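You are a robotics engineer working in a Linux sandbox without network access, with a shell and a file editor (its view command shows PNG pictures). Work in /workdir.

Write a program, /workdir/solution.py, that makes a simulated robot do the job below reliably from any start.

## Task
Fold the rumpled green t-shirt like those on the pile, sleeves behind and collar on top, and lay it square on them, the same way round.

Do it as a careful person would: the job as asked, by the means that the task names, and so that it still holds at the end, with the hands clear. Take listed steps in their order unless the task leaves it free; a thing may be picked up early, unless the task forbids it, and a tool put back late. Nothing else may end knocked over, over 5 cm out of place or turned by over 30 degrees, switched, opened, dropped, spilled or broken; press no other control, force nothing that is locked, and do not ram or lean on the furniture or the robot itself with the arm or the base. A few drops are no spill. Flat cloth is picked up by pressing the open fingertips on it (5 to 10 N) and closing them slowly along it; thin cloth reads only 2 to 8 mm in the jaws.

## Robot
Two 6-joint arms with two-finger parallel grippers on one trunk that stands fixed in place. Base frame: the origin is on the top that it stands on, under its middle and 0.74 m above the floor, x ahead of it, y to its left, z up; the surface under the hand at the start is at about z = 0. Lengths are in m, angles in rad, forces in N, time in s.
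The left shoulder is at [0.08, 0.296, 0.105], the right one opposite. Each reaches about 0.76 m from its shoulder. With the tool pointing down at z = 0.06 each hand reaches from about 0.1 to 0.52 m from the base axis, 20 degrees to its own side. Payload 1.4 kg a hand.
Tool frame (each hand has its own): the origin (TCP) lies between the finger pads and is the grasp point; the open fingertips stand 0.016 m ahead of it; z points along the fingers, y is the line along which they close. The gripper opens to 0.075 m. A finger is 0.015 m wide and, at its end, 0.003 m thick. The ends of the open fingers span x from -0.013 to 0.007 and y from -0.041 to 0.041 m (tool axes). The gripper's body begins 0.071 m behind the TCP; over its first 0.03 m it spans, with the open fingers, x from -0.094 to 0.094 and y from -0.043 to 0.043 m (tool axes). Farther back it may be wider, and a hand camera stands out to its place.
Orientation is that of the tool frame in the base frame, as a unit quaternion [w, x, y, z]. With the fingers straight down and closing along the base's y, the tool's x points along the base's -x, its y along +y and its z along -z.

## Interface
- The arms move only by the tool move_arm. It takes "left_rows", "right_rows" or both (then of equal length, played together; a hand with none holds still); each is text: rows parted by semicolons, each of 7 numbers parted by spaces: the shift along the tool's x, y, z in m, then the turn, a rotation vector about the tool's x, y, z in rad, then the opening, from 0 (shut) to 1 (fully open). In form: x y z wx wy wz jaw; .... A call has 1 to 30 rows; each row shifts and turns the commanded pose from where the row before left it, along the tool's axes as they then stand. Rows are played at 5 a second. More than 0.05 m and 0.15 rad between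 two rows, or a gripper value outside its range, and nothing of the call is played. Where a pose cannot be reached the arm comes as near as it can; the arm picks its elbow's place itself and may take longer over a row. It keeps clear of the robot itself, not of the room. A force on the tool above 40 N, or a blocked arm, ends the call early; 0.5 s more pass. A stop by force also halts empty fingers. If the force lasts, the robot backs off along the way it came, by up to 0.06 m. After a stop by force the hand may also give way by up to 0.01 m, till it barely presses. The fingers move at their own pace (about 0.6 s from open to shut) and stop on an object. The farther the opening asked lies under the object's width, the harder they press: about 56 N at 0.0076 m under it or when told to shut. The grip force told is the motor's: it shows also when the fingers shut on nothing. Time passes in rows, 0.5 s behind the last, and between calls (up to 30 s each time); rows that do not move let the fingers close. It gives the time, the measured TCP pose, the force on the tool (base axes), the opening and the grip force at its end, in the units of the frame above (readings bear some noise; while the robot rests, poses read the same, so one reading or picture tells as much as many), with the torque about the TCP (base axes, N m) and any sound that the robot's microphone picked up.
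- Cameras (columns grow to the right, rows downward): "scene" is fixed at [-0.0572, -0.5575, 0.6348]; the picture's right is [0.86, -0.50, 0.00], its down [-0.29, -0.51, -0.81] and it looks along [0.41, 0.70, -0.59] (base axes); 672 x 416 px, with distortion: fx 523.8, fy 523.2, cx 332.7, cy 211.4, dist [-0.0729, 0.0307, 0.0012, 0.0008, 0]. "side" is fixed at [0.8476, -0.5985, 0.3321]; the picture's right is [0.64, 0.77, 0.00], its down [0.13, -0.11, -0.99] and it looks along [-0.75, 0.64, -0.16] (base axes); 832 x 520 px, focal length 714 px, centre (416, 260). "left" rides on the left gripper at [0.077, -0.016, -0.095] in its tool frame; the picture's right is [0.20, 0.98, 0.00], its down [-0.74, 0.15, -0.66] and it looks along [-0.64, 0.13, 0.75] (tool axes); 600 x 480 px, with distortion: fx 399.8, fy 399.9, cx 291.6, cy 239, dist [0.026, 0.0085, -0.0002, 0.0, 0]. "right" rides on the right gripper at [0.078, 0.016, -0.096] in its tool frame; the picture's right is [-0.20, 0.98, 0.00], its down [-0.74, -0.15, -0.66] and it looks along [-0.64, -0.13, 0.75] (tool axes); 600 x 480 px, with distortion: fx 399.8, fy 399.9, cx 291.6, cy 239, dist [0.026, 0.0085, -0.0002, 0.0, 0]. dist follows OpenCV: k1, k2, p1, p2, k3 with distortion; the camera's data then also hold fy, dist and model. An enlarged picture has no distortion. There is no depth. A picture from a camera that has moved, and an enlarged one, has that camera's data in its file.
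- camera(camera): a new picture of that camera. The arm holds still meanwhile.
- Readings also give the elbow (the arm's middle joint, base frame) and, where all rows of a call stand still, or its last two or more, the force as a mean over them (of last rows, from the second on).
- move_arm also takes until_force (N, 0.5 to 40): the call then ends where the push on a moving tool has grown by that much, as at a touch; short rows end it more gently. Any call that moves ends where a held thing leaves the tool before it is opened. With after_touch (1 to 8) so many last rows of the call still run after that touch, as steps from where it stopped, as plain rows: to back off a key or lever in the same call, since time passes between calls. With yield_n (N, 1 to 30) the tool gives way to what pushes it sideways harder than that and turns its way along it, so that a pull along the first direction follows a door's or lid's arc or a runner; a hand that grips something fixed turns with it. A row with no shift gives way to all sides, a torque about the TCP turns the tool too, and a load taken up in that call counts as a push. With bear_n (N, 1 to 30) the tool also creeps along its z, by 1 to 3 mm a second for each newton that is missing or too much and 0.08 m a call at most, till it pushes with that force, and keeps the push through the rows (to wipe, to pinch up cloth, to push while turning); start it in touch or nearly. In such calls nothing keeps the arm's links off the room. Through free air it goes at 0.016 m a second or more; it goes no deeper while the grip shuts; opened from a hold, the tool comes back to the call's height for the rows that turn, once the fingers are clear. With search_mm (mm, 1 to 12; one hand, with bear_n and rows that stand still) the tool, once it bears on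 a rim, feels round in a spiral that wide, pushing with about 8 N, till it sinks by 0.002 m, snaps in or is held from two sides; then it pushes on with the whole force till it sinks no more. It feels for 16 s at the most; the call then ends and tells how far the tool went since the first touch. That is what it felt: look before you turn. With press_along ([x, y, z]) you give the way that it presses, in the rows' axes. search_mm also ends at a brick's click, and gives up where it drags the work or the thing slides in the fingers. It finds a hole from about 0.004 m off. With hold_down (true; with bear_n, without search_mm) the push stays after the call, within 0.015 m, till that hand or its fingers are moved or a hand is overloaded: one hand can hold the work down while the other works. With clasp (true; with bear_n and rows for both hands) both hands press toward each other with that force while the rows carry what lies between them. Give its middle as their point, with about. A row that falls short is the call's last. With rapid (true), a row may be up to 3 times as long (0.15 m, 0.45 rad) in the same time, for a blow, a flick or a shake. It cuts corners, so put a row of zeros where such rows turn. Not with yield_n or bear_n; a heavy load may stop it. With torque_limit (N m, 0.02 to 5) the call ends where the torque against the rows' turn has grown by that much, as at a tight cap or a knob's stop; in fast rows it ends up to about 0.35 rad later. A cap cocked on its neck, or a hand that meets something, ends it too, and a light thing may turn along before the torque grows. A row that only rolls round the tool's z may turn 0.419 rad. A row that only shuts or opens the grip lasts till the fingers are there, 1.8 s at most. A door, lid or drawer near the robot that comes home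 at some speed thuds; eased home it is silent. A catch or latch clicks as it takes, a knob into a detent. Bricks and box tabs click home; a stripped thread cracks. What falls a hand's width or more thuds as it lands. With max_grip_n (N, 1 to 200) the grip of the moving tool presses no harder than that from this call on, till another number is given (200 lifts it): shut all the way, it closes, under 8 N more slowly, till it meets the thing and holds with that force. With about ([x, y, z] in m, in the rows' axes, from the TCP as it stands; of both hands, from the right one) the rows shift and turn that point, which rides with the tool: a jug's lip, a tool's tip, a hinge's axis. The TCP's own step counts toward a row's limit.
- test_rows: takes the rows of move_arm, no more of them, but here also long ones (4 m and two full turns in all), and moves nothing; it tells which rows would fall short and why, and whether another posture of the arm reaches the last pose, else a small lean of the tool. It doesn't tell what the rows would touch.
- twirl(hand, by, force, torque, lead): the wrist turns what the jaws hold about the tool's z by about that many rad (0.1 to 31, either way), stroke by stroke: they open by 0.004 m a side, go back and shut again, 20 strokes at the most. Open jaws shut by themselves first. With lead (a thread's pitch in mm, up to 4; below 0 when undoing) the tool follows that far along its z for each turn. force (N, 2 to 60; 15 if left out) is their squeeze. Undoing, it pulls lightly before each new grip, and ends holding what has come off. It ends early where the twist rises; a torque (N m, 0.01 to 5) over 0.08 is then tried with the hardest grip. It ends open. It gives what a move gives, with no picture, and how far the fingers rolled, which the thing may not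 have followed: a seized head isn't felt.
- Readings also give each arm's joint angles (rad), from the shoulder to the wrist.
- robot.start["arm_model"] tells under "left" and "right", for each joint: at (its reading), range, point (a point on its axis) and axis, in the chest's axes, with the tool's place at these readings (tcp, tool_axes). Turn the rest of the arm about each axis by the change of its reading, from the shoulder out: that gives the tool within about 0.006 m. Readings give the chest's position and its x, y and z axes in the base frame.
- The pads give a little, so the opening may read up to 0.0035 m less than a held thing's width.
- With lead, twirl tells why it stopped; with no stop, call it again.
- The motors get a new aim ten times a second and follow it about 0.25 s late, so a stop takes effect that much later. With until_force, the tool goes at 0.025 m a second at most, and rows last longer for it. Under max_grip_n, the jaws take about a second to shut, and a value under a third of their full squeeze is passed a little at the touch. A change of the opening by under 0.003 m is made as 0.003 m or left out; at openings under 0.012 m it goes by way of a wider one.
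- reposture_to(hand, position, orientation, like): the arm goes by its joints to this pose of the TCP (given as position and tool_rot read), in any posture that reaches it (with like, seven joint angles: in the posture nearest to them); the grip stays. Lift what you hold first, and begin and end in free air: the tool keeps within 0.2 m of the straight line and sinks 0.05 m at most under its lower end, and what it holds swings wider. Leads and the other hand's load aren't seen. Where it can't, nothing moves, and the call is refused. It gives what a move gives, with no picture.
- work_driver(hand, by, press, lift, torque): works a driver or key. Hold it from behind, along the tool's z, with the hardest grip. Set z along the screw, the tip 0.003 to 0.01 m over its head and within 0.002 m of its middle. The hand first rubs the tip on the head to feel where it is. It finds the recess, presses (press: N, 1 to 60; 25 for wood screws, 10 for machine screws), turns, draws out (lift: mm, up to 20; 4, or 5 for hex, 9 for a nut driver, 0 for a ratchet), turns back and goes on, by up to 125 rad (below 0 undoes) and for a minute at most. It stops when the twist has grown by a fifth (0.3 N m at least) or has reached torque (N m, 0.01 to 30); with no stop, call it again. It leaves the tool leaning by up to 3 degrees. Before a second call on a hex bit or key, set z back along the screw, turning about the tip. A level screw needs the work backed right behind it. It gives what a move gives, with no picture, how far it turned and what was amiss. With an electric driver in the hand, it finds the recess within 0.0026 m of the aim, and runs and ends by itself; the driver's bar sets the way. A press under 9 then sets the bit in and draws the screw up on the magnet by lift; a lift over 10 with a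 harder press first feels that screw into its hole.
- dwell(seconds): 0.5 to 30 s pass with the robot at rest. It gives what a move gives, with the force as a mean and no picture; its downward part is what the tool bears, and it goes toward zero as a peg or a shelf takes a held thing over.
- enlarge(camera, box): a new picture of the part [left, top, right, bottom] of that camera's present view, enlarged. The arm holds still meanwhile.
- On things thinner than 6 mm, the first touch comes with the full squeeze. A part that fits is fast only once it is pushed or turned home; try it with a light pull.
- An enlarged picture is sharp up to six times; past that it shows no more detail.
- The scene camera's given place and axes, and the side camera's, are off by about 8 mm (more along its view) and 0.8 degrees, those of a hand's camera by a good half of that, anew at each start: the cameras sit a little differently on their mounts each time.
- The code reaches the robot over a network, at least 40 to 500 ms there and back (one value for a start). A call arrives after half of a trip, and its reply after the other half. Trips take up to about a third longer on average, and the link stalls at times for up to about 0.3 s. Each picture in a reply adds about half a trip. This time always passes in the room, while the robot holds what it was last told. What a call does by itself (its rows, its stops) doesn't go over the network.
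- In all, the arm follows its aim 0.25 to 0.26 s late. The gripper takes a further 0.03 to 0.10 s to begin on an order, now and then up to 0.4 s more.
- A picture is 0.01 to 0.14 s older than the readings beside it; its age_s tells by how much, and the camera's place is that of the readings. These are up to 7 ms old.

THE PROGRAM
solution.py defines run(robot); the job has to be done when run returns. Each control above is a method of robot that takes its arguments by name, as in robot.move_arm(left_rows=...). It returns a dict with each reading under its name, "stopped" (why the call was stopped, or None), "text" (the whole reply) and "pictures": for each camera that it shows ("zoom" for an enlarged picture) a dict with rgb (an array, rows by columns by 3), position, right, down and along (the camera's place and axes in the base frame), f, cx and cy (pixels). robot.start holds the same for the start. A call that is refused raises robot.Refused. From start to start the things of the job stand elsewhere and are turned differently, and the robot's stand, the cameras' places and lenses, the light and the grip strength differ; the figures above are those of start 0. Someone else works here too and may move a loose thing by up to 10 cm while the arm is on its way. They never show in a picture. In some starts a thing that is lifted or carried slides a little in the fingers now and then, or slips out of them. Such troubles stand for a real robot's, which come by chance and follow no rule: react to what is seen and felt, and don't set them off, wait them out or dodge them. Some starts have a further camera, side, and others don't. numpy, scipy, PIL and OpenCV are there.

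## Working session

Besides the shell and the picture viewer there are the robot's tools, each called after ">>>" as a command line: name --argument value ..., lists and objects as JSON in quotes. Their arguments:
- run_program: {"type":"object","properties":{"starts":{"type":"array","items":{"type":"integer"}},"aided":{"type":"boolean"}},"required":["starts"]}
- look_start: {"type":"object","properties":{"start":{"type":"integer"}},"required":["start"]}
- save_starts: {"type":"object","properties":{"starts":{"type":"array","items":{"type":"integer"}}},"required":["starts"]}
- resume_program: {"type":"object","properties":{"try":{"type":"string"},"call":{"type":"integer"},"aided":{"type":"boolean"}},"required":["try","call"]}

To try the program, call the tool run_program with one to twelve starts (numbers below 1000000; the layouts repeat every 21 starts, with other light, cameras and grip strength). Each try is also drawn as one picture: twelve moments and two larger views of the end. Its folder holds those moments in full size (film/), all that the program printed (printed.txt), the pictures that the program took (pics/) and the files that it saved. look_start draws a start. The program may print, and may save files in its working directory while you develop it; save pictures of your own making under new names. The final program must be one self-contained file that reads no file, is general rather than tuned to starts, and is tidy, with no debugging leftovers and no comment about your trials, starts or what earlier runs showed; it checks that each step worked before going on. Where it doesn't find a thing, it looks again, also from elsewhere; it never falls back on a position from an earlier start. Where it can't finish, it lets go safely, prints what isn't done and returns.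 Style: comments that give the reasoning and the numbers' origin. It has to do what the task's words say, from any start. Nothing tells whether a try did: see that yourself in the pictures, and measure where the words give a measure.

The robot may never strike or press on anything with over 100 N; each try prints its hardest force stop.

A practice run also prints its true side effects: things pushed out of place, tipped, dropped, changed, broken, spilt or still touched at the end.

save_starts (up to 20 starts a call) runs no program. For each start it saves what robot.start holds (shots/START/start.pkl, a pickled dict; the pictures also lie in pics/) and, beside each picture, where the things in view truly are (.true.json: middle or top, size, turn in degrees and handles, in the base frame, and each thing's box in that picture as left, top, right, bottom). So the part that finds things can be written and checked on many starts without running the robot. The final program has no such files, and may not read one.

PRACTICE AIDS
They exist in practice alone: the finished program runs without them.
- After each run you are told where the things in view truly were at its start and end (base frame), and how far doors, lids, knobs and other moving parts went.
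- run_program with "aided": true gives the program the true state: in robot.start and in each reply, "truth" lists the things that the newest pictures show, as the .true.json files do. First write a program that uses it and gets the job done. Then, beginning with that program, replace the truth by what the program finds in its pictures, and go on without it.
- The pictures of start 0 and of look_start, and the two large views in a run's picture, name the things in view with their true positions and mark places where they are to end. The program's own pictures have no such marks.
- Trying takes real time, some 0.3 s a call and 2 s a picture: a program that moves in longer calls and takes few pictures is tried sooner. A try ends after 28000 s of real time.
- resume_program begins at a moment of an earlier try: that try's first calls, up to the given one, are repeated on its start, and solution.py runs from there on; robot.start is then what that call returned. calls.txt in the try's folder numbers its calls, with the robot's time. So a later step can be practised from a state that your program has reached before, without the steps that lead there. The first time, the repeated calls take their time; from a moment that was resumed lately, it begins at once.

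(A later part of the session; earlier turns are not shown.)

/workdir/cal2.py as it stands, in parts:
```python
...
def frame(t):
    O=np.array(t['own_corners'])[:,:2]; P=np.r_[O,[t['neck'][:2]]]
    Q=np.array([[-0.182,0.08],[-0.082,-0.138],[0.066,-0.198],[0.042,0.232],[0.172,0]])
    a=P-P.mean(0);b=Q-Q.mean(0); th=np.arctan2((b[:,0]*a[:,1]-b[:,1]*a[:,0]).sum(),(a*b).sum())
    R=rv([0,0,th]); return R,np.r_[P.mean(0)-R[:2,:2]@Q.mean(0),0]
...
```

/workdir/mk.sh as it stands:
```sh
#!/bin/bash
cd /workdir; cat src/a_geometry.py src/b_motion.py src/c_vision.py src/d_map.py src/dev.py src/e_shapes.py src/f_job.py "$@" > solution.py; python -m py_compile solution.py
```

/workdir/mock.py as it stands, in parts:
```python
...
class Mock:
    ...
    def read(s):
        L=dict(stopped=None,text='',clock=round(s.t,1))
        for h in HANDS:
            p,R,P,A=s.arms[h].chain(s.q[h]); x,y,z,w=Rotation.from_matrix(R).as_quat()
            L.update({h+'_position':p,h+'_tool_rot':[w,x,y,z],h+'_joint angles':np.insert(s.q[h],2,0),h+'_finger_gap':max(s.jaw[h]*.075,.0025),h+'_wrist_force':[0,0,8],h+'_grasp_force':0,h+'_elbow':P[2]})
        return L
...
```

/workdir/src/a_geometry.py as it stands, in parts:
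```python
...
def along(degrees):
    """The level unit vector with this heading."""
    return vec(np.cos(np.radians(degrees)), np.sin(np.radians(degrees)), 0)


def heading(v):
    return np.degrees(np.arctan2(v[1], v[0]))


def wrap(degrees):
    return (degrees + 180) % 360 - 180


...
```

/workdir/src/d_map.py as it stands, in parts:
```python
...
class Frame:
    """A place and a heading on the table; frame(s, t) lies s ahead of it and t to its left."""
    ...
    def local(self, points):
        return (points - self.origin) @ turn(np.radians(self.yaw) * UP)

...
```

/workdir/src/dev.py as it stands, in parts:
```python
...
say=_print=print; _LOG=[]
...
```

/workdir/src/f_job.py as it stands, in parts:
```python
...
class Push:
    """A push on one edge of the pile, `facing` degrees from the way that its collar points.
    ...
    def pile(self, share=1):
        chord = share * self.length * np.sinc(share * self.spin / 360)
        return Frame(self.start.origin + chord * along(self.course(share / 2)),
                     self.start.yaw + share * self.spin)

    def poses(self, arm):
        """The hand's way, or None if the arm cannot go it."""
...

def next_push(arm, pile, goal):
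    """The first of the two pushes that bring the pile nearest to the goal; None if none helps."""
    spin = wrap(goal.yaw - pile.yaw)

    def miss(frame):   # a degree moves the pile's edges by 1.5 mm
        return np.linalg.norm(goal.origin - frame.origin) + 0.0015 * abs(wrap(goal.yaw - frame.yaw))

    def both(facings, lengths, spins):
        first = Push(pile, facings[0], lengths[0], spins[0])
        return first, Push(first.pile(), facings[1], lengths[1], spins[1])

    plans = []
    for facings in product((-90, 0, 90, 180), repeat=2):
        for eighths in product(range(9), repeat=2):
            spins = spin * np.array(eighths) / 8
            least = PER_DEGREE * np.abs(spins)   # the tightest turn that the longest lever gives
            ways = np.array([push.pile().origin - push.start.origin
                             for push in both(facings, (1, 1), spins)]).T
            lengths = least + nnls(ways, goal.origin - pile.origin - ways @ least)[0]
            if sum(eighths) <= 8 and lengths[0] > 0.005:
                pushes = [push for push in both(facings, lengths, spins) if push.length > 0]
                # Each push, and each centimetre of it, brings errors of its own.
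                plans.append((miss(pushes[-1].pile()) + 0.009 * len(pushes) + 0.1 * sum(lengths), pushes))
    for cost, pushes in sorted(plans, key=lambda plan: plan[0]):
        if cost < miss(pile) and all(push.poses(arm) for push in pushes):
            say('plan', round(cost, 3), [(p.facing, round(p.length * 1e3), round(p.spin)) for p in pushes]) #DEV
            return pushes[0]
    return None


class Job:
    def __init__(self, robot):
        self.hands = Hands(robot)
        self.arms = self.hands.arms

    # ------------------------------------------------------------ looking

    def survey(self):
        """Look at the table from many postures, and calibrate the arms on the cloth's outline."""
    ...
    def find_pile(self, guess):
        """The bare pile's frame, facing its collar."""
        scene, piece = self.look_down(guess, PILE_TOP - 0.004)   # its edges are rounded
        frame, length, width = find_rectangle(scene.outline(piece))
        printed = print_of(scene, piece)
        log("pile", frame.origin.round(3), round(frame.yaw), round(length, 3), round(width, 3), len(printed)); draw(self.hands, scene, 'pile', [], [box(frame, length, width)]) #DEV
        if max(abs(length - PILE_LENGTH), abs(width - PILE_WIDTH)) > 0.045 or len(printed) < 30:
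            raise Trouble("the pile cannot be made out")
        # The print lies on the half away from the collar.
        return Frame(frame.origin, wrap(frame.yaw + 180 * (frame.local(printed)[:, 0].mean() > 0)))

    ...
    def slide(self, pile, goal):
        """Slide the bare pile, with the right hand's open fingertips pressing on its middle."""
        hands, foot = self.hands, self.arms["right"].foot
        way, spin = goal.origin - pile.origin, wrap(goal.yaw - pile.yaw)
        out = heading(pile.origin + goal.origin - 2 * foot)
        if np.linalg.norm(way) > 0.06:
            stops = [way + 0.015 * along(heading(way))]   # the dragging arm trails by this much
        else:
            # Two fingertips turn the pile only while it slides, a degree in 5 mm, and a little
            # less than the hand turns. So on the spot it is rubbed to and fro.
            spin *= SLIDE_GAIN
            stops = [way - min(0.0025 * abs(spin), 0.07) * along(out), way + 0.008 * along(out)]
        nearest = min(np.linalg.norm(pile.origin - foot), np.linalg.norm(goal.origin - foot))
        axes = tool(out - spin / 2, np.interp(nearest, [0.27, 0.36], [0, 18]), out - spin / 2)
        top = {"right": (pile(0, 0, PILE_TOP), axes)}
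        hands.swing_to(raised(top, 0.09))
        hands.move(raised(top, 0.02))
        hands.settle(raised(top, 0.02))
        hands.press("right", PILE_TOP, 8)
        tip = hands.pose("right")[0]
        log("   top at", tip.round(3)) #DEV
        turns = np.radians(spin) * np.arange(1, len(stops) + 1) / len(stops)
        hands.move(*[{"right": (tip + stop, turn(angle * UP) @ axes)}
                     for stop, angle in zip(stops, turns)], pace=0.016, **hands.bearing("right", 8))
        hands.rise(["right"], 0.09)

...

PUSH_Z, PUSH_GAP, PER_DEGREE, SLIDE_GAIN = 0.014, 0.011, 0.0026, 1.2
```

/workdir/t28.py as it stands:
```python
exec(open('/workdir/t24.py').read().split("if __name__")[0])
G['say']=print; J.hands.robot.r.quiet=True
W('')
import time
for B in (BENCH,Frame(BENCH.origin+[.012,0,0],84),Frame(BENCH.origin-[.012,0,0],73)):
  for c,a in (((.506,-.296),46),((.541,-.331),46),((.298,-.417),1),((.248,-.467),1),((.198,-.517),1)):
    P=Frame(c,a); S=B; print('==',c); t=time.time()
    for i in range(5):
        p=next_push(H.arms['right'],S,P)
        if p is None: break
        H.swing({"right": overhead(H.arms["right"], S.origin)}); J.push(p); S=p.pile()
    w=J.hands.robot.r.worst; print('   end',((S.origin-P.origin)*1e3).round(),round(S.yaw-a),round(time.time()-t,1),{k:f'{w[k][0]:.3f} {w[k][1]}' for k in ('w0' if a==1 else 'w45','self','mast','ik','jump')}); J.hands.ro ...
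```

>>> run_program --starts '[3,10,2,23,9,17,0,4]' --aided true

```text
start 3: the program ran to its end; ended at 423 s after 214 calls; force stops 0; side effects: none; picture: runs/035_start3/film.png
truly, at the start (base frame, m): green t-shirt middle [0.274, -0.023, 0.009], its own corners (two of the hem, then the upper outer ends) [[0.162, 0.141, 0.002], [0.131, -0.097, 0.002], [0.224, -0.226, 0.002], [0.432, 0.151, 0.003]], the middle of its top edge [0.42, -0.115, 0.002], 64% lying open; folded green t-shirt middle [0.298, -0.417, 0.031], turned -89.0 degrees; folded green t-shirt middle [0.309, -0.424, 0.01], turned -91.0 degrees
truly, at the end (base frame, m): green t-shirt middle [0.265, 0.06, 0.017], its own corners (two of the hem, then the upper outer ends) [[0.162, 0.143, 0.002], [0.138, -0.096, 0.013], [0.29, 0.114, 0.016], [0.441, 0.12, 0.002]], the middle of its top edge [0.333, 0.16, 0.002], 36% lying open; folded green t-shirt middle [0.303, -0.409, 0.031], turned -92.0 degrees; folded green t-shirt middle [0.31, -0.409, 0.01], turned -90.0 degrees
home [ 286. -425.] 2 true [298, -417, 1] lower 11,-7,-2
{}
 slid [ 365. -240.] 50 true [373, -233, 50] lower 5,-8,-3
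 slid [ 383. -237.] 68 true [390, -230, 67] lower 6,-5,-3
 slid [ 382. -236.] 71 true [389, -229, 71] lower 7,-6,-3
 slid [ 382. -236.] 72 true [389, -228, 72] lower 8,-7,-4
plan 0.042 [(180, 164, -52), (-90, 78, -17)]
 pushed err 3,-12,15 [ 278. -359.] 35 true [291, -350, 34] lower 5,-9,-3
plan 0.03 [(-90, 70, -25), (180, 21, -8)]
 pushed err -6,3,-2 [ 298. -422.] 9 true [311, -413, 7] lower 13,6,1
plan 0.014 [(180, 13, -5)]
 pushed err -0,-2,3 [ 285. -425.] 6 true [298, -417, 5] lower 13,5,0
{}
 slid [ 365. -239.] 51 true [373, -232, 50] lower 7,2,1
 slid [ 385. -236.] 65 true [393, -229, 63] lower 7,5,1
 slid [ 385. -235.] 69 true [392, -227, 67] lower 8,1,1
 slid [ 391. -232.] 74 true [397, -225, 72] lower 10,-2,1
plan 0.043 [(180, 178, -54), (-90, 69, -18)]
 pushed err 3,-17,15 [ 282. -373.] 35 true [295, -363, 33] lower 4,-1,1
plan 0.029 [(90, 30, -8), (-90, 81, -24)]
 pushed err 4,-9,2 [ 273. -353.] 29 true [286, -345, 27] lower 5,-6,2
plan 0.023 [(-90, 73, -27)]
 pushed err -3,6,-3 [ 290. -417.] -1 true [303, -409, -2] lower 7,0,2

start 10: the program ran to its end; ended at 381 s after 211 calls; force stops 0; side effects: none; picture: runs/035_start10/film.png
truly, at the start (base frame, m): green t-shirt middle [0.291, 0.029, 0.009], its own corners (two of the hem, then the upper outer ends) [[0.136, 0.155, 0.002], [0.176, -0.082, 0.002], [0.302, -0.179, 0.002], [0.392, 0.242, 0.003]], the middle of its top edge [0.457, -0.016, 0.002], 64% lying open; folded green t-shirt middle [0.298, -0.417, 0.031], turned -89.0 degrees; folded green t-shirt middle [0.309, -0.424, 0.01], turned -91.0 degrees
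truly, at the end (base frame, m): green t-shirt middle [0.27, 0.088, 0.017], its own corners (two of the hem, then the upper outer ends) [[0.136, 0.156, 0.002], [0.175, -0.082, 0.002], [0.276, 0.092, 0.046], [0.405, 0.227, 0.003]], the middle of its top edge [0.353, 0.174, 0.006], 37% lying open; folded green t-shirt middle [0.298, -0.414, 0.031], turned -90.0 degrees; folded green t-shirt middle [0.311, -0.402, 0.01], turned -81.0 degrees
home [ 299. -420.] 1 true [298, -417, 1] lower 11,-7,-2
{}
 slid [ 364. -245.] 47 true [357, -241, 47] lower 6,-8,-3
 slid [ 376. -238.] 63 true [368, -233, 63] lower 7,-4,-3
 slid [ 378. -235.] 69 true [371, -230, 69] lower 7,-5,-3
 slid [ 384. -234.] 73 true [376, -229, 73] lower 9,-7,-3
plan 0.041 [(180, 149, -54), (-90, 85, -18)]
 pushed err -1,-8,15 [ 286. -345.] 34 true [285, -341, 33] lower 6,-10,-3
plan 0.027 [(-90, 80, -28), (180, 13, -4)]
 pushed err -7,6,0 [ 305. -413.] 6 true [304, -410, 4] lower 15,7,2
{}
 slid [ 364. -239.] 47 true [358, -236, 46] lower 7,1,2
 slid [ 384. -236.] 63 true [377, -231, 62] lower 7,5,2
 slid [ 384. -235.] 69 true [376, -230, 67] lower 10,1,2
 slid [ 383. -234.] 70 true [376, -229, 68] lower 10,2,2
plan 0.041 [(180, 157, -43), (-90, 74, -26)]
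 pushed err 1,-19,13 [ 291. -366.] 40 true [290, -362, 39] lower 6,1,1
plan 0.03 [(90, 25, -10), (-90, 79, -29)]
 pushed err 1,-4,2 [ 279. -348.] 33 true [279, -345, 31] lower 5,-4,3
plan 0.023 [(-90, 81, -31)]
 pushed err -3,9,1 [ 299. -416.] 3 true [298, -414, 0] lower 13,12,9

start 2: the program ran to its end; ended at 376 s after 204 calls; force stops 0; side effects: none; picture: runs/035_start2/film.png
truly, at the start (base frame, m): green t-shirt middle [0.291, -0.058, 0.009], its own corners (two of the hem, then the upper outer ends) [[0.174, 0.104, 0.002], [0.151, -0.135, 0.002], [0.247, -0.262, 0.002], [0.444, 0.121, 0.003]], the middle of its top edge [0.44, -0.145, 0.002], 63% lying open; folded green t-shirt middle [0.248, -0.467, 0.031], turned -89.0 degrees; folded green t-shirt middle [0.259, -0.474, 0.01], turned -91.0 degrees
truly, at the end (base frame, m): green t-shirt middle [0.263, 0.052, 0.017], its own corners (two of the hem, then the upper outer ends) [[0.169, 0.111, 0.002], [0.173, -0.131, 0.014], [0.283, 0.11, 0.019], [0.449, 0.1, 0.003]], the middle of its top edge [0.327, 0.169, 0.002], 37% lying open; folded green t-shirt middle [0.283, -0.45, 0.031], turned -65.0 degrees; folded green t-shirt middle [0.289, -0.463, 0.01], turned -65.0 degrees
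home [ 245. -476.] 2 true [248, -467, 1] lower 11,-7,-2
{}
 slid [ 372. -237.] 58 true [362, -226, 59] lower -2,-15,-5
 slid [ 378. -236.] 69 true [368, -225, 69] lower -1,-13,-5
 slid [ 377. -235.] 73 true [366, -224, 73] lower 1,-16,-5
 slid [ 378. -234.] 74 true [367, -223, 75] lower 0,-16,-5
plan 0.075 [(180, 147, 0), (180, 142, -55)]
 pushed err 5,-3,-3 [ 342. -372.] 72 true [334, -359, 72] lower 9,-18,-4
plan 0.054 [(180, 147, -52)]
 pushed err -3,-10,23 [ 242. -484.] 43 true [242, -469, 43] lower 7,-17,-3
plan 0.054 [(0, 46, -10), (180, 40, -15)]
 pushed err -11,-2,5 [ 270. -463.] 37 true [269, -448, 36] lower -1,-19,-1
plan 0.049 [(0, 28, -4), (180, 58, -22)]
 pushed err -15,-0,4 [ 281. -455.] 37 true [280, -440, 36] lower -1,-19,-1
{}
 slid [ 378. -229.] 74 true [367, -219, 73] lower 2,-18,-1
plan 0.077 [(180, 152, 0), (180, 141, -54)]
 pushed err -2,-0,-0 [ 335. -378.] 74 true [329, -364, 73] lower 7,-17,-1
plan 0.053 [(180, 165, -63), (0, 27, 0)]
 pushed err -1,-8,18 [ 220. -492.] 29 true [224, -479, 28] lower 5,-15,0
plan 0.048 [(0, 56, -3), (180, 27, -10)]
 pushed err -15,-3,1 [ 258. -474.] 27 true [259, -462, 25] lower -0,-15,1
plan 0.037 [(0, 44, -3), (180, 58, -22)]
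 pushed err -16,0,3 [ 282. -462.] 26 true [283, -450, 25] lower -0,-14,0

start 23: the program ran to its end; ended at 397 s after 228 calls; force stops 0; side effects: none; picture: runs/035_start23/film.png
truly, at the start (base frame, m): green t-shirt middle [0.291, -0.058, 0.009], its own corners (two of the hem, then the upper outer ends) [[0.174, 0.104, 0.002], [0.151, -0.135, 0.002], [0.247, -0.262, 0.002], [0.444, 0.121, 0.003]], the middle of its top edge [0.44, -0.145, 0.002], 63% lying open; folded green t-shirt middle [0.248, -0.467, 0.031], turned -89.0 degrees; folded green t-shirt middle [0.259, -0.474, 0.01], turned -91.0 degrees
truly, at the end (base frame, m): green t-shirt middle [0.26, 0.052, 0.016], its own corners (two of the hem, then the upper outer ends) [[0.167, 0.114, 0.002], [0.175, -0.131, 0.009], [0.278, 0.107, 0.026], [0.449, 0.102, 0.002]], the middle of its top edge [0.323, 0.171, 0.002], 38% lying open; folded green t-shirt middle [0.289, -0.457, 0.031], turned -68.0 degrees; folded green t-shirt middle [0.294, -0.462, 0.01], turned -67.0 degrees
home [ 245. -476.] 1 true [248, -467, 1] lower 11,-7,-2
{}
 slid [ 366. -236.] 52 true [360, -228, 52] lower 6,-7,-2
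 slid [ 384. -235.] 65 true [378, -225, 65] lower 5,-4,-3
 slid [ 380. -233.] 69 true [374, -224, 69] lower 8,-6,-3
 slid [ 384. -233.] 73 true [377, -223, 73] lower 8,-8,-3
plan 0.074 [(180, 154, 0), (180, 139, -54)]
 pushed err -4,-5,2 [ 342. -385.] 75 true [339, -371, 75] lower 7,-10,-3
plan 0.06 [(180, 152, -55), (90, 24, -9)]
 pushed err 0,-15,16 [ 248. -505.] 36 true [253, -493, 35] lower 4,-9,-2
plan 0.055 [(0, 11, -4), (90, 27, -9)]
 pushed err -10,-1,4 [ 249. -505.] 36 true [253, -493, 35] lower 4,-9,-2
plan 0.056 [(0, 11, -4), (90, 34, -13)]
 pushed err -11,-0,4 [ 250. -505.] 35 true [253, -492, 35] lower 3,-10,-2
{}
 slid [ 377. -227.] 71 true [371, -217, 71] lower 4,-6,-2
 slid [ 379. -227.] 72 true [373, -217, 71] lower 4,-6,-2
 slid [ 384. -227.] 74 true [378, -217, 73] lower 5,-7,-2
plan 0.075 [(180, 154, 0), (180, 145, -54)]
 pushed err 0,-4,1 [ 345. -375.] 75 true [342, -362, 74] lower 9,-8,-1
plan 0.053 [(180, 167, -64), (0, 17, 0)]
 pushed err -1,-14,18 [ 229. -496.] 28 true [234, -485, 27] lower 5,-8,0
plan 0.031 [(0, 73, -7), (180, 52, -20)]
 pushed err -17,2,3 [ 279. -471.] 24 true [282, -460, 23] lower 2,-6,1
plan 0.029 [(0, 24, 0), (180, 60, -23)]
 pushed err -16,-0,-1 [ 287. -467.] 24 true [289, -457, 22] lower 3,-7,1

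start 9: the program ran to its end; ended at 414 s after 205 calls; force stops 0; side effects: none; picture: runs/035_start9/film.png
truly, at the start (base frame, m): green t-shirt middle [0.221, -0.092, 0.009], its own corners (two of the hem, then the upper outer ends) [[0.087, 0.056, 0.002], [0.09, -0.184, 0.002], [0.199, -0.3, 0.002], [0.354, 0.102, 0.003]], the middle of its top edge [0.378, -0.162, 0.002], 64% lying open; folded green t-shirt middle [0.198, -0.517, 0.031], turned -89.0 degrees; folded green t-shirt middle [0.209, -0.524, 0.01], turned -91.0 degrees
truly, at the end (base frame, m): green t-shirt middle [0.222, 0.049, 0.015], its own corners (two of the hem, then the upper outer ends) [[0.072, 0.067, 0.002], [0.187, -0.135, 0.002], [0.276, 0.117, 0.016], [0.376, 0.099, 0.002]], the middle of its top edge [0.316, 0.153, 0.002], 39% lying open; folded green t-shirt middle [0.208, -0.53, 0.031], turned -81.0 degrees; folded green t-shirt middle [0.216, -0.523, 0.01], turned -78.0 degrees
home [ 208. -520.] 2 true [198, -517, 1] lower 11,-7,-2
{}
 slid [ 367. -233.] 62 true [356, -231, 62] lower 6,-5,-3
 slid [ 377. -233.] 72 true [365, -231, 71] lower 8,-7,-2
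 slid [ 378. -233.] 74 true [366, -231, 73] lower 9,-8,-3
plan 0.067 [(180, 189, 0), (180, 165, -63)]
 pushed err 4,-3,3 [ 329. -411.] 76 true [317, -405, 76] lower 7,-8,-3
plan 0.043 [(180, 193, -74), (0, 20, 0)]
 pushed err 4,-16,21 [ 193. -540.] 23 true [185, -535, 22] lower 8,-5,-2
plan 0.034 [(0, 91, 0), (180, 71, -21)]
 pushed err -11,-2,1 [ 268. -511.] 24 true [258, -508, 23] lower 1,-5,-2
plan 0.02 [(180, 60, -22)]
 pushed err 6,-14,10 [ 216. -538.] 12 true [208, -534, 11] lower 9,3,0
{}
 slid [ 372. -232.] 67 true [361, -229, 66] lower 4,-1,0
 slid [ 377. -232.] 74 true [366, -229, 73] lower 6,-5,0
plan 0.067 [(180, 188, 0), (180, 168, -63)]
 pushed err 6,-7,1 [ 334. -409.] 75 true [323, -403, 74] lower 5,-5,0
plan 0.039 [(180, 192, -73), (0, 14, 0)]
 pushed err 7,-17,20 [ 202. -537.] 22 true [193, -532, 21] lower 6,-3,1
plan 0.034 [(0, 84, 0), (180, 73, -20)]
 pushed err -14,-1,-2 [ 267. -511.] 21 true [257, -507, 19] lower 3,-2,2
plan 0.018 [(180, 59, -19)]
 pushed err 7,-12,9 [ 217. -534.] 11 true [208, -530, 9] lower 9,6,3

start 17: the program ran to its end; ended at 416 s after 201 calls; force stops 0; side effects: none; picture: runs/035_start17/film.png
truly, at the start (base frame, m): green t-shirt middle [0.279, -0.172, 0.009], its own corners (two of the hem, then the upper outer ends) [[0.107, -0.072, 0.002], [0.182, -0.3, 0.002], [0.322, -0.377, 0.002], [0.347, 0.054, 0.003]], the middle of its top edge [0.45, -0.191, 0.002], 64% lying open; folded green t-shirt middle [0.198, -0.517, 0.031], turned -89.0 degrees
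truly, at the end (base frame, m): green t-shirt middle [0.248, 0.049, 0.013], its own corners (two of the hem, then the upper outer ends) [[0.09, -0.051, 0.002], [0.314, -0.117, 0.002], [0.286, 0.137, 0.012], [0.314, 0.174, 0.002]], the middle of its top edge [0.331, 0.152, 0.004], 39% lying open; folded green t-shirt middle [0.206, -0.529, 0.031], turned -80.0 degrees; folded green t-shirt middle [0.214, -0.524, 0.01], turned -79.0 degrees
home [ 212. -509.] 4 true [198, -517, 1] lower 11,-7,-2
{}
 slid [ 364. -238.] 60 true [358, -246, 59] lower 5,-6,-3
 slid [ 373. -236.] 70 true [367, -245, 69] lower 6,-5,-3
 slid [ 373. -236.] 71 true [367, -244, 69] lower 6,-6,-3
 slid [ 374. -235.] 73 true [368, -244, 71] lower 8,-7,-3
plan 0.066 [(180, 179, 0), (180, 158, -61)]
 pushed err 10,-7,2 [ 331. -399.] 75 true [320, -406, 73] lower 7,-8,-3
plan 0.038 [(180, 187, -72), (0, 16, 0)]
 pushed err 7,-12,20 [ 203. -522.] 24 true [191, -527, 21] lower 7,-6,-2
plan 0.028 [(0, 58, -5), (180, 46, -15)]
 pushed err -13,0,4 [ 245. -504.] 23 true [233, -511, 20] lower 1,-6,-2
plan 0.024 [(0, 12, -2), (180, 45, -17)]
 pushed err -11,0,2 [ 245. -504.] 23 true [233, -511, 20] lower 1,-6,-2
{}
 slid [ 374. -235.] 73 true [369, -243, 71] lower -1,-6,-1
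plan 0.065 [(180, 178, 0), (180, 160, -61)]
 pushed err 9,-8,0 [ 334. -399.] 74 true [323, -407, 71] lower 6,-6,0
plan 0.039 [(180, 189, -70), (0, 17, 0)]
 pushed err 8,-12,19 [ 203. -522.] 23 true [190, -527, 20] lower 7,-5,1
plan 0.029 [(0, 60, -2), (180, 48, -17)]
 pushed err -13,-2,0 [ 248. -506.] 21 true [235, -514, 18] lower 3,-2,0
plan 0.022 [(180, 39, -15)]
 pushed err 7,-8,7 [ 218. -522.] 13 true [206, -529, 10] lower 9,4,1

start 0: the program ran to its end; ended at 294 s after 171 calls; force stops 0; side effects: none; picture: runs/035_start0/film.png
truly, at the start (base frame, m): green t-shirt middle [0.252, 0.024, 0.009], its own corners (two of the hem, then the upper outer ends) [[0.054, 0.009, 0.002], [0.245, -0.136, 0.002], [0.403, -0.12, 0.002], [0.18, 0.248, 0.003]], the middle of its top edge [0.404, 0.105, 0.002], 64% lying open; folded green t-shirt middle [0.506, -0.296, 0.031], turned -44.0 degrees; folded green t-shirt middle [0.519, -0.294, 0.01], turned -46.0 degrees
truly, at the end (base frame, m): green t-shirt middle [0.229, 0.078, 0.014], its own corners (two of the hem, then the upper outer ends) [[0.057, 0.002, 0.002], [0.276, -0.092, 0.002], [0.3, 0.127, 0.035], [0.185, 0.249, 0.001]], the middle of its top edge [0.357, 0.103, 0.028], 42% lying open; folded green t-shirt middle [0.502, -0.29, 0.031], turned -46.0 degrees; folded green t-shirt middle [0.508, -0.284, 0.01], turned -46.0 degrees
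home [ 489. -330.] 43 true [506, -296, 46] lower 10,-8,-2
{}
 slid [ 402. -221.] 76 true [407, -193, 80] lower 4,-18,-5
 slid [ 401. -221.] 76 true [407, -194, 80] lower 5,-17,-5
 slid [ 401. -221.] 76 true [407, -194, 80] lower 5,-18,-5
 slid [ 402. -222.] 76 true [407, -194, 80] lower 4,-19,-4
plan 0.034 [(180, 36, -13), (-90, 125, -21)]
 pushed err 2,-6,7 [ 396. -256.] 71 true [404, -228, 75] lower 5,-18,-5
plan 0.03 [(-90, 76, -28), (-90, 45, 0)]
 pushed err -2,5,-3 [ 453. -295.] 40 true [469, -264, 43] lower 8,0,1
plan 0.018 [(-90, 50, 3)]
 pushed err 2,7,-2 [ 483. -326.] 41 true [501, -294, 43] lower 8,0,1
{}
 slid [ 396. -220.] 77 true [405, -193, 79] lower 5,-2,1
plan 0.035 [(180, 34, -13), (-90, 132, -21)]
 pushed err -4,-8,5 [ 390. -259.] 69 true [402, -231, 72] lower 6,-3,0
plan 0.025 [(-90, 123, -27)]
 pushed err -2,7,-1 [ 484. -323.] 42 true [502, -290, 44] lower 8,0,0

start 4: the program ran to its end; ended at 295 s after 179 calls; force stops 0; side effects: none; picture: runs/035_start4/film.png
truly, at the start (base frame, m): green t-shirt middle [0.243, 0.03, 0.009], its own corners (two of the hem, then the upper outer ends) [[0.047, 0.069, 0.002], [0.193, -0.122, 0.002], [0.349, -0.15, 0.002], [0.233, 0.265, 0.003]], the middle of its top edge [0.41, 0.068, 0.002], 63% lying open; folded green t-shirt middle [0.541, -0.331, 0.031], turned -44.0 degrees; folded green t-shirt middle [0.554, -0.329, 0.01], turned -46.0 degrees
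truly, at the end (base frame, m): green t-shirt middle [0.219, 0.083, 0.013], its own corners (two of the hem, then the upper outer ends) [[0.046, 0.069, 0.002], [0.209, -0.11, 0.002], [0.298, 0.111, 0.023], [0.247, 0.259, 0.002]], the middle of its top edge [0.336, 0.16, 0.006], 40% lying open; folded green t-shirt middle [0.531, -0.324, 0.031], turned -45.0 degrees; folded green t-shirt middle [0.54, -0.314, 0.01], turned -45.0 degrees
home [ 554. -347.] 46 true [541, -331, 46] lower 10,-8,-2
{}
 slid [ 408. -217.] 76 true [385, -203, 78] lower 7,-22,-5
 slid [ 408. -218.] 76 true [385, -204, 77] lower 7,-22,-4
 slid [ 407. -219.] 76 true [384, -206, 77] lower 8,-22,-4
 slid [ 407. -219.] 76 true [384, -206, 77] lower 8,-22,-4
plan 0.04 [(180, 35, -4), (-90, 184, -26)]
 pushed err -5,-5,4 [ 400. -258.] 76 true [378, -244, 77] lower 7,-22,-5
plan 0.029 [(-90, 179, -30)]
 pushed err -10,13,-1 [ 539. -343.] 45 true [525, -327, 44] lower 14,0,1
{}
 slid [ 395. -218.] 79 true [377, -205, 78] lower 10,-2,1
plan 0.04 [(180, 27, -8), (-90, 196, -25)]
 pushed err -7,-7,4 [ 392. -252.] 74 true [375, -240, 74] lower 11,-3,0
plan 0.029 [(-90, 189, -29)]
 pushed err -3,12,-1 [ 544. -339.] 45 true [531, -324, 45] lower 13,1,0
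plan 0.012 [(-90, 12, 1)]
 pushed err -1,12,-1 [ 544. -340.] 44 true [531, -324, 45] lower 13,1,0
plan 0.012 [(-90, 12, 1)]
 pushed err -0,11,-1 [ 544. -341.] 45 true [531, -324, 45] lower 13,1,0
```

```bash
cd /workdir && python - <<'E'
s=open('src/f_job.py').read()
old=s[s.index('def next_push('):s.index('class Job:')]
new='''def next_push(arm, pile, goal):
    """The first of up to three pushes that bring the pile nearest to the goal; None if none helps."""
    spin = wrap(goal.yaw - pile.yaw)

    def miss(frame):   # a degree moves the pile's edges by 1.5 mm
        return np.linalg.norm(goal.origin - frame.origin) + 0.0015 * abs(wrap(goal.yaw - frame.yaw))

    def chain(facings, lengths, spins):
        pushes = []
        for push in zip(facings, lengths, spins):
            pushes.append(Push(pushes[-1].pile() if pushes else pile, *push))
        return pushes

    plans = []
    shares = [np.array(sixths) / 6 for sixths in product(range(7), repeat=3) if sum(sixths) <= 6]
    for facings, share in product(product((-90, 0, 90, 180), repeat=3), shares):
        spins = spin * share
        # The tightest turns: the long edges give a longer lever than the short ones.
        least = np.abs(spins) * np.where(np.array(facings) % 180, 0.0026, 0.0037)
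        ways = np.array([p.pile().origin - p.start.origin for p in chain(facings, (1, 1, 1), spins)]).T
        lengths = least + nnls(ways, goal.origin - pile.origin - ways @ least)[0]
        if lengths[0] > 0.01:
            pushes = [push for push in chain(facings, lengths, spins) if push.length > 0]
            # Each push, and each centimetre of it, brings errors of its own.
            plans.append((miss(pushes[-1].pile()) + 0.01 * len(pushes) + 0.06 * sum(lengths), pushes))
    for cost, pushes in sorted(plans, key=lambda plan: plan[0]):
        if cost < miss(pile) and all(push.poses(arm) for push in pushes):
            say('plan', round(cost, 3), [(p.facing, round(p.length * 1e3), round(p.spin)) for p in pushes]) #DEV
            return pushes[0]
    return None


'''
s=s.replace(old,new)
s=s.replace("PUSH_Z, PUSH_GAP, PER_DEGREE, SLIDE_GAIN = 0.014, 0.011, 0.0026, 1.2","PUSH_Z, PUSH_GAP = 0.014, 0.005")
s=s.replace('''            spin *= SLIDE_GAIN
            stops = [way - min(0.0025 * abs(spin), 0.07) * along(out), way + 0.008 * along(out)]''','''            spin = 1.2 * spin + np.clip(2 * spin, -8, 8)
            stops = [way - np.clip(0.0025 * abs(spin), 0.04, 0.08) * along(out), way + 0.012 * along(out)]''')
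s=s.replace("stops = [way + 0.015 * along(heading(way))]","stops = [way + 0.025 * along(heading(way))]")
s=s.replace('''        return Frame(frame.origin, wrap(frame.yaw + 180 * (frame.local(printed)[:, 0].mean() > 0)))''','''        yaw = wrap(frame.yaw + 180 * (frame.local(printed)[:, 0].mean() > 0))
        # The fit runs through the neckline, 0.014 m short of the collar's peaks.
        return Frame(frame.origin + 0.007 * along(yaw), yaw)''')
open('src/f_job.py','w').write(s)
E
./mk.sh src/z_pile.py; python t28.py | cut -c1-150; grep -h "top at" runs/035*/log.txt | awk '{print $NF}' | sort | uniq -c | head -30
```

```text
1 {'l': [243, 302, 309], 'r': [243, -301, 309]} ['w45 -0.045 lw2']
 {'jump': '-0.118 r', 'arms': '0.391 cam/cam', 'w45': '-0.045 lw2', 's45': '0.115 lelbow', 'w0': '0.093 rw2', 'table': '0.103 rupper', 'mast': '0.189 
== (0.506, -0.296)
plan 0.023 [(-90, 141, -33)]
   end [2. 4. 0.] 0 1.2 {'w45': '0.111 lbody', 'self': '0.081 r', 'mast': '0.082 rcam', 'ik': '-0.000 r', 'jump': '-0.161 r'}
== (0.541, -0.331)
plan 0.031 [(-90, 58, -22), (-90, 131, -11)]
plan 0.018 [(-90, 131, -11)]
   end [0. 0. 0.] 0 1.8 {'w45': '0.111 lbody', 'self': '0.083 r', 'mast': '0.081 rcam', 'ik': '-0.000 r', 'jump': '-0.151 r'}
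== (0.298, -0.417)
plan 0.047 [(180, 173, -39), (90, 34, -13), (-90, 74, -26)]
plan 0.026 [(90, 34, -13), (-90, 74, -26)]
plan 0.014 [(-90, 74, -26)]
   end [-0.  0.  0.] 0 2.6 {'w0': '0.052 rw2', 'self': '0.073 r', 'mast': '0.125 relbow', 'ik': '-0.000 r', 'jump': '-0.168 r'}
== (0.248, -0.467)
plan 0.053 [(180, 144, -39), (-90, 104, -13), (180, 127, -26)]
plan 0.034 [(-90, 104, -13), (180, 127, -26)]
plan 0.018 [(180, 127, -26)]
   end [0. 0. 0.] 0 2.7 {'w0': '-0.021 rw2', 'self': '0.076 r', 'mast': '0.101 rcam', 'ik': '-0.000 r', 'jump': '-0.195 r'}
== (0.198, -0.517)
plan 0.057 [(180, 120, 0), (180, 289, -78), (0, 40, 0)]
plan 0.04 [(180, 289, -78), (0, 40, 0)]
plan 0.012 [(0, 40, 0)]
   end [0. 0. 0.] 0 2.6 {'w0': '0.065 rw2', 'self': '0.022 r', 'mast': '0.122 relbow', 'ik': '-0.000 r', 'jump': '-0.154 r'}
== (0.506, -0.296)
plan 0.028 [(180, 16, 0), (-90, 124, -38)]
plan 0.017 [(-90, 124, -38)]
   end [0. 0. 0.] 0 1.9 {'w45': '0.111 lbody', 'self': '0.041 r', 'mast': '0.114 rcam', 'ik': '-0.000 r', 'jump': '-0.233 r'}
== (0.541, -0.331)
plan 0.032 [(180, 24, -6), (-90, 170, -32)]
plan 0.02 [(-90, 170, -32)]
   end [0. 0. 0.] 0 1.9 {'w45': '0.111 lbody', 'self': '0.062 r', 'mast': '0.108 rcam', 'ik': '-0.000 r', 'jump': '-0.196 r'}
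== (0.298, -0.417)
plan 0.048 [(180, 215, -55), (-90, 56, -14), (90, 36, -14)]
plan 0.026 [(-90, 56, -14), (90, 36, -14)]
plan 0.012 [(90, 36, -14)]
   end [0. 0. 0.] 0 2.7 {'w0': '0.038 rw2', 'self': '0.074 r', 'mast': '0.128 relbow', 'ik': '-0.000 r', 'jump': '-0.172 r'}
== (0.248, -0.467)
plan 0.05 [(180, 205, -55), (-90, 77, -28), (180, 59, 0)]
plan 0.028 [(-90, 77, -28), (180, 59, 0)]
plan 0.014 [(180, 59, 0)]
   end [0. 0. 0.] 0 2.7 {'w0': '0.030 rw2', 'self': '0.074 r', 'mast': '0.132 relbow', 'ik': '-0.000 r', 'jump': '-0.189 r'}
== (0.198, -0.517)
plan 0.055 [(180, 471, -83), (0, 119, 0)]
plan 0.017 [(0, 119, 0)]
   end [0. 0. 0.] 0 1.9 {'w0': '0.048 rw2', 'self': '0.050 r', 'mast': '0.140 relbow', 'ik': '-0.000 r', 'jump': '-0.156 r'}
== (0.506, -0.296)
plan 0.028 [(-90, 150, -27)]
   end [-5. -8.  0.] 0 1.1 {'w45': '0.111 lbody', 'self': '0.090 r', 'mast': '0.068 rcam', 'ik': '-0.000 r', 'jump': '-0.152 r'}
== (0.541, -0.331)
plan 0.025 [(-90, 199, -27)]
   end [2. 3. 0.] 0 1.1 {'w45': '0.111 lbody', 'self': '0.080 r', 'mast': '0.073 rcam', 'ik': '-0.000 r', 'jump': '-0.155 r'}
== (0.298, -0.417)
plan 0.046 [(90, 31, -12), (180, 127, -24), (-90, 114, -36)]
plan 0.034 [(180, 117, -30), (-90, 124, -30)]
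plan 0.017 [(-90, 124, -30)]
   end [0. 0. 0.] 0 2.6 {'w0': '0.006 rw2', 'self': '0.071 r', 'mast': '0.081 rcam', 'ik': '-0.000 r', 'jump': '-0.190 r'}
== (0.248, -0.467)
plan 0.066 [(180, 427, -24), (0, 119, -24), (90, 62, -24)]
plan 0.031 [(0, 119, -24), (90, 62, -24)]
plan 0.014 [(90, 62, -24)]
   end [0. 0. 0.] 0 3.3 {'w0': '0.081 rw2', 'self': '0.055 r', 'mast': '0.184 relbow', 'ik': '-0.000 r', 'jump': '-0.169 r'}
== (0.198, -0.517)
plan 0.057 [(-90, 64, 0), (180, 126, 0), (180, 266, -72)]
plan 0.044 [(180, 126, 0), (180, 266, -72)]
plan 0.026 [(180, 266, -72)]
   end [0. 0. 0.] 0 3.0 {'w0': '0.024 rw2', 'self': '0.050 r', 'mast': '0.091 rcam', 'ik': '-0.000 r', 'jump': '-0.168 r'}
      3 0.036]
      6 0.037]
     19 0.038]
     12 0.039]
      3 0.041]
      5 ]
```

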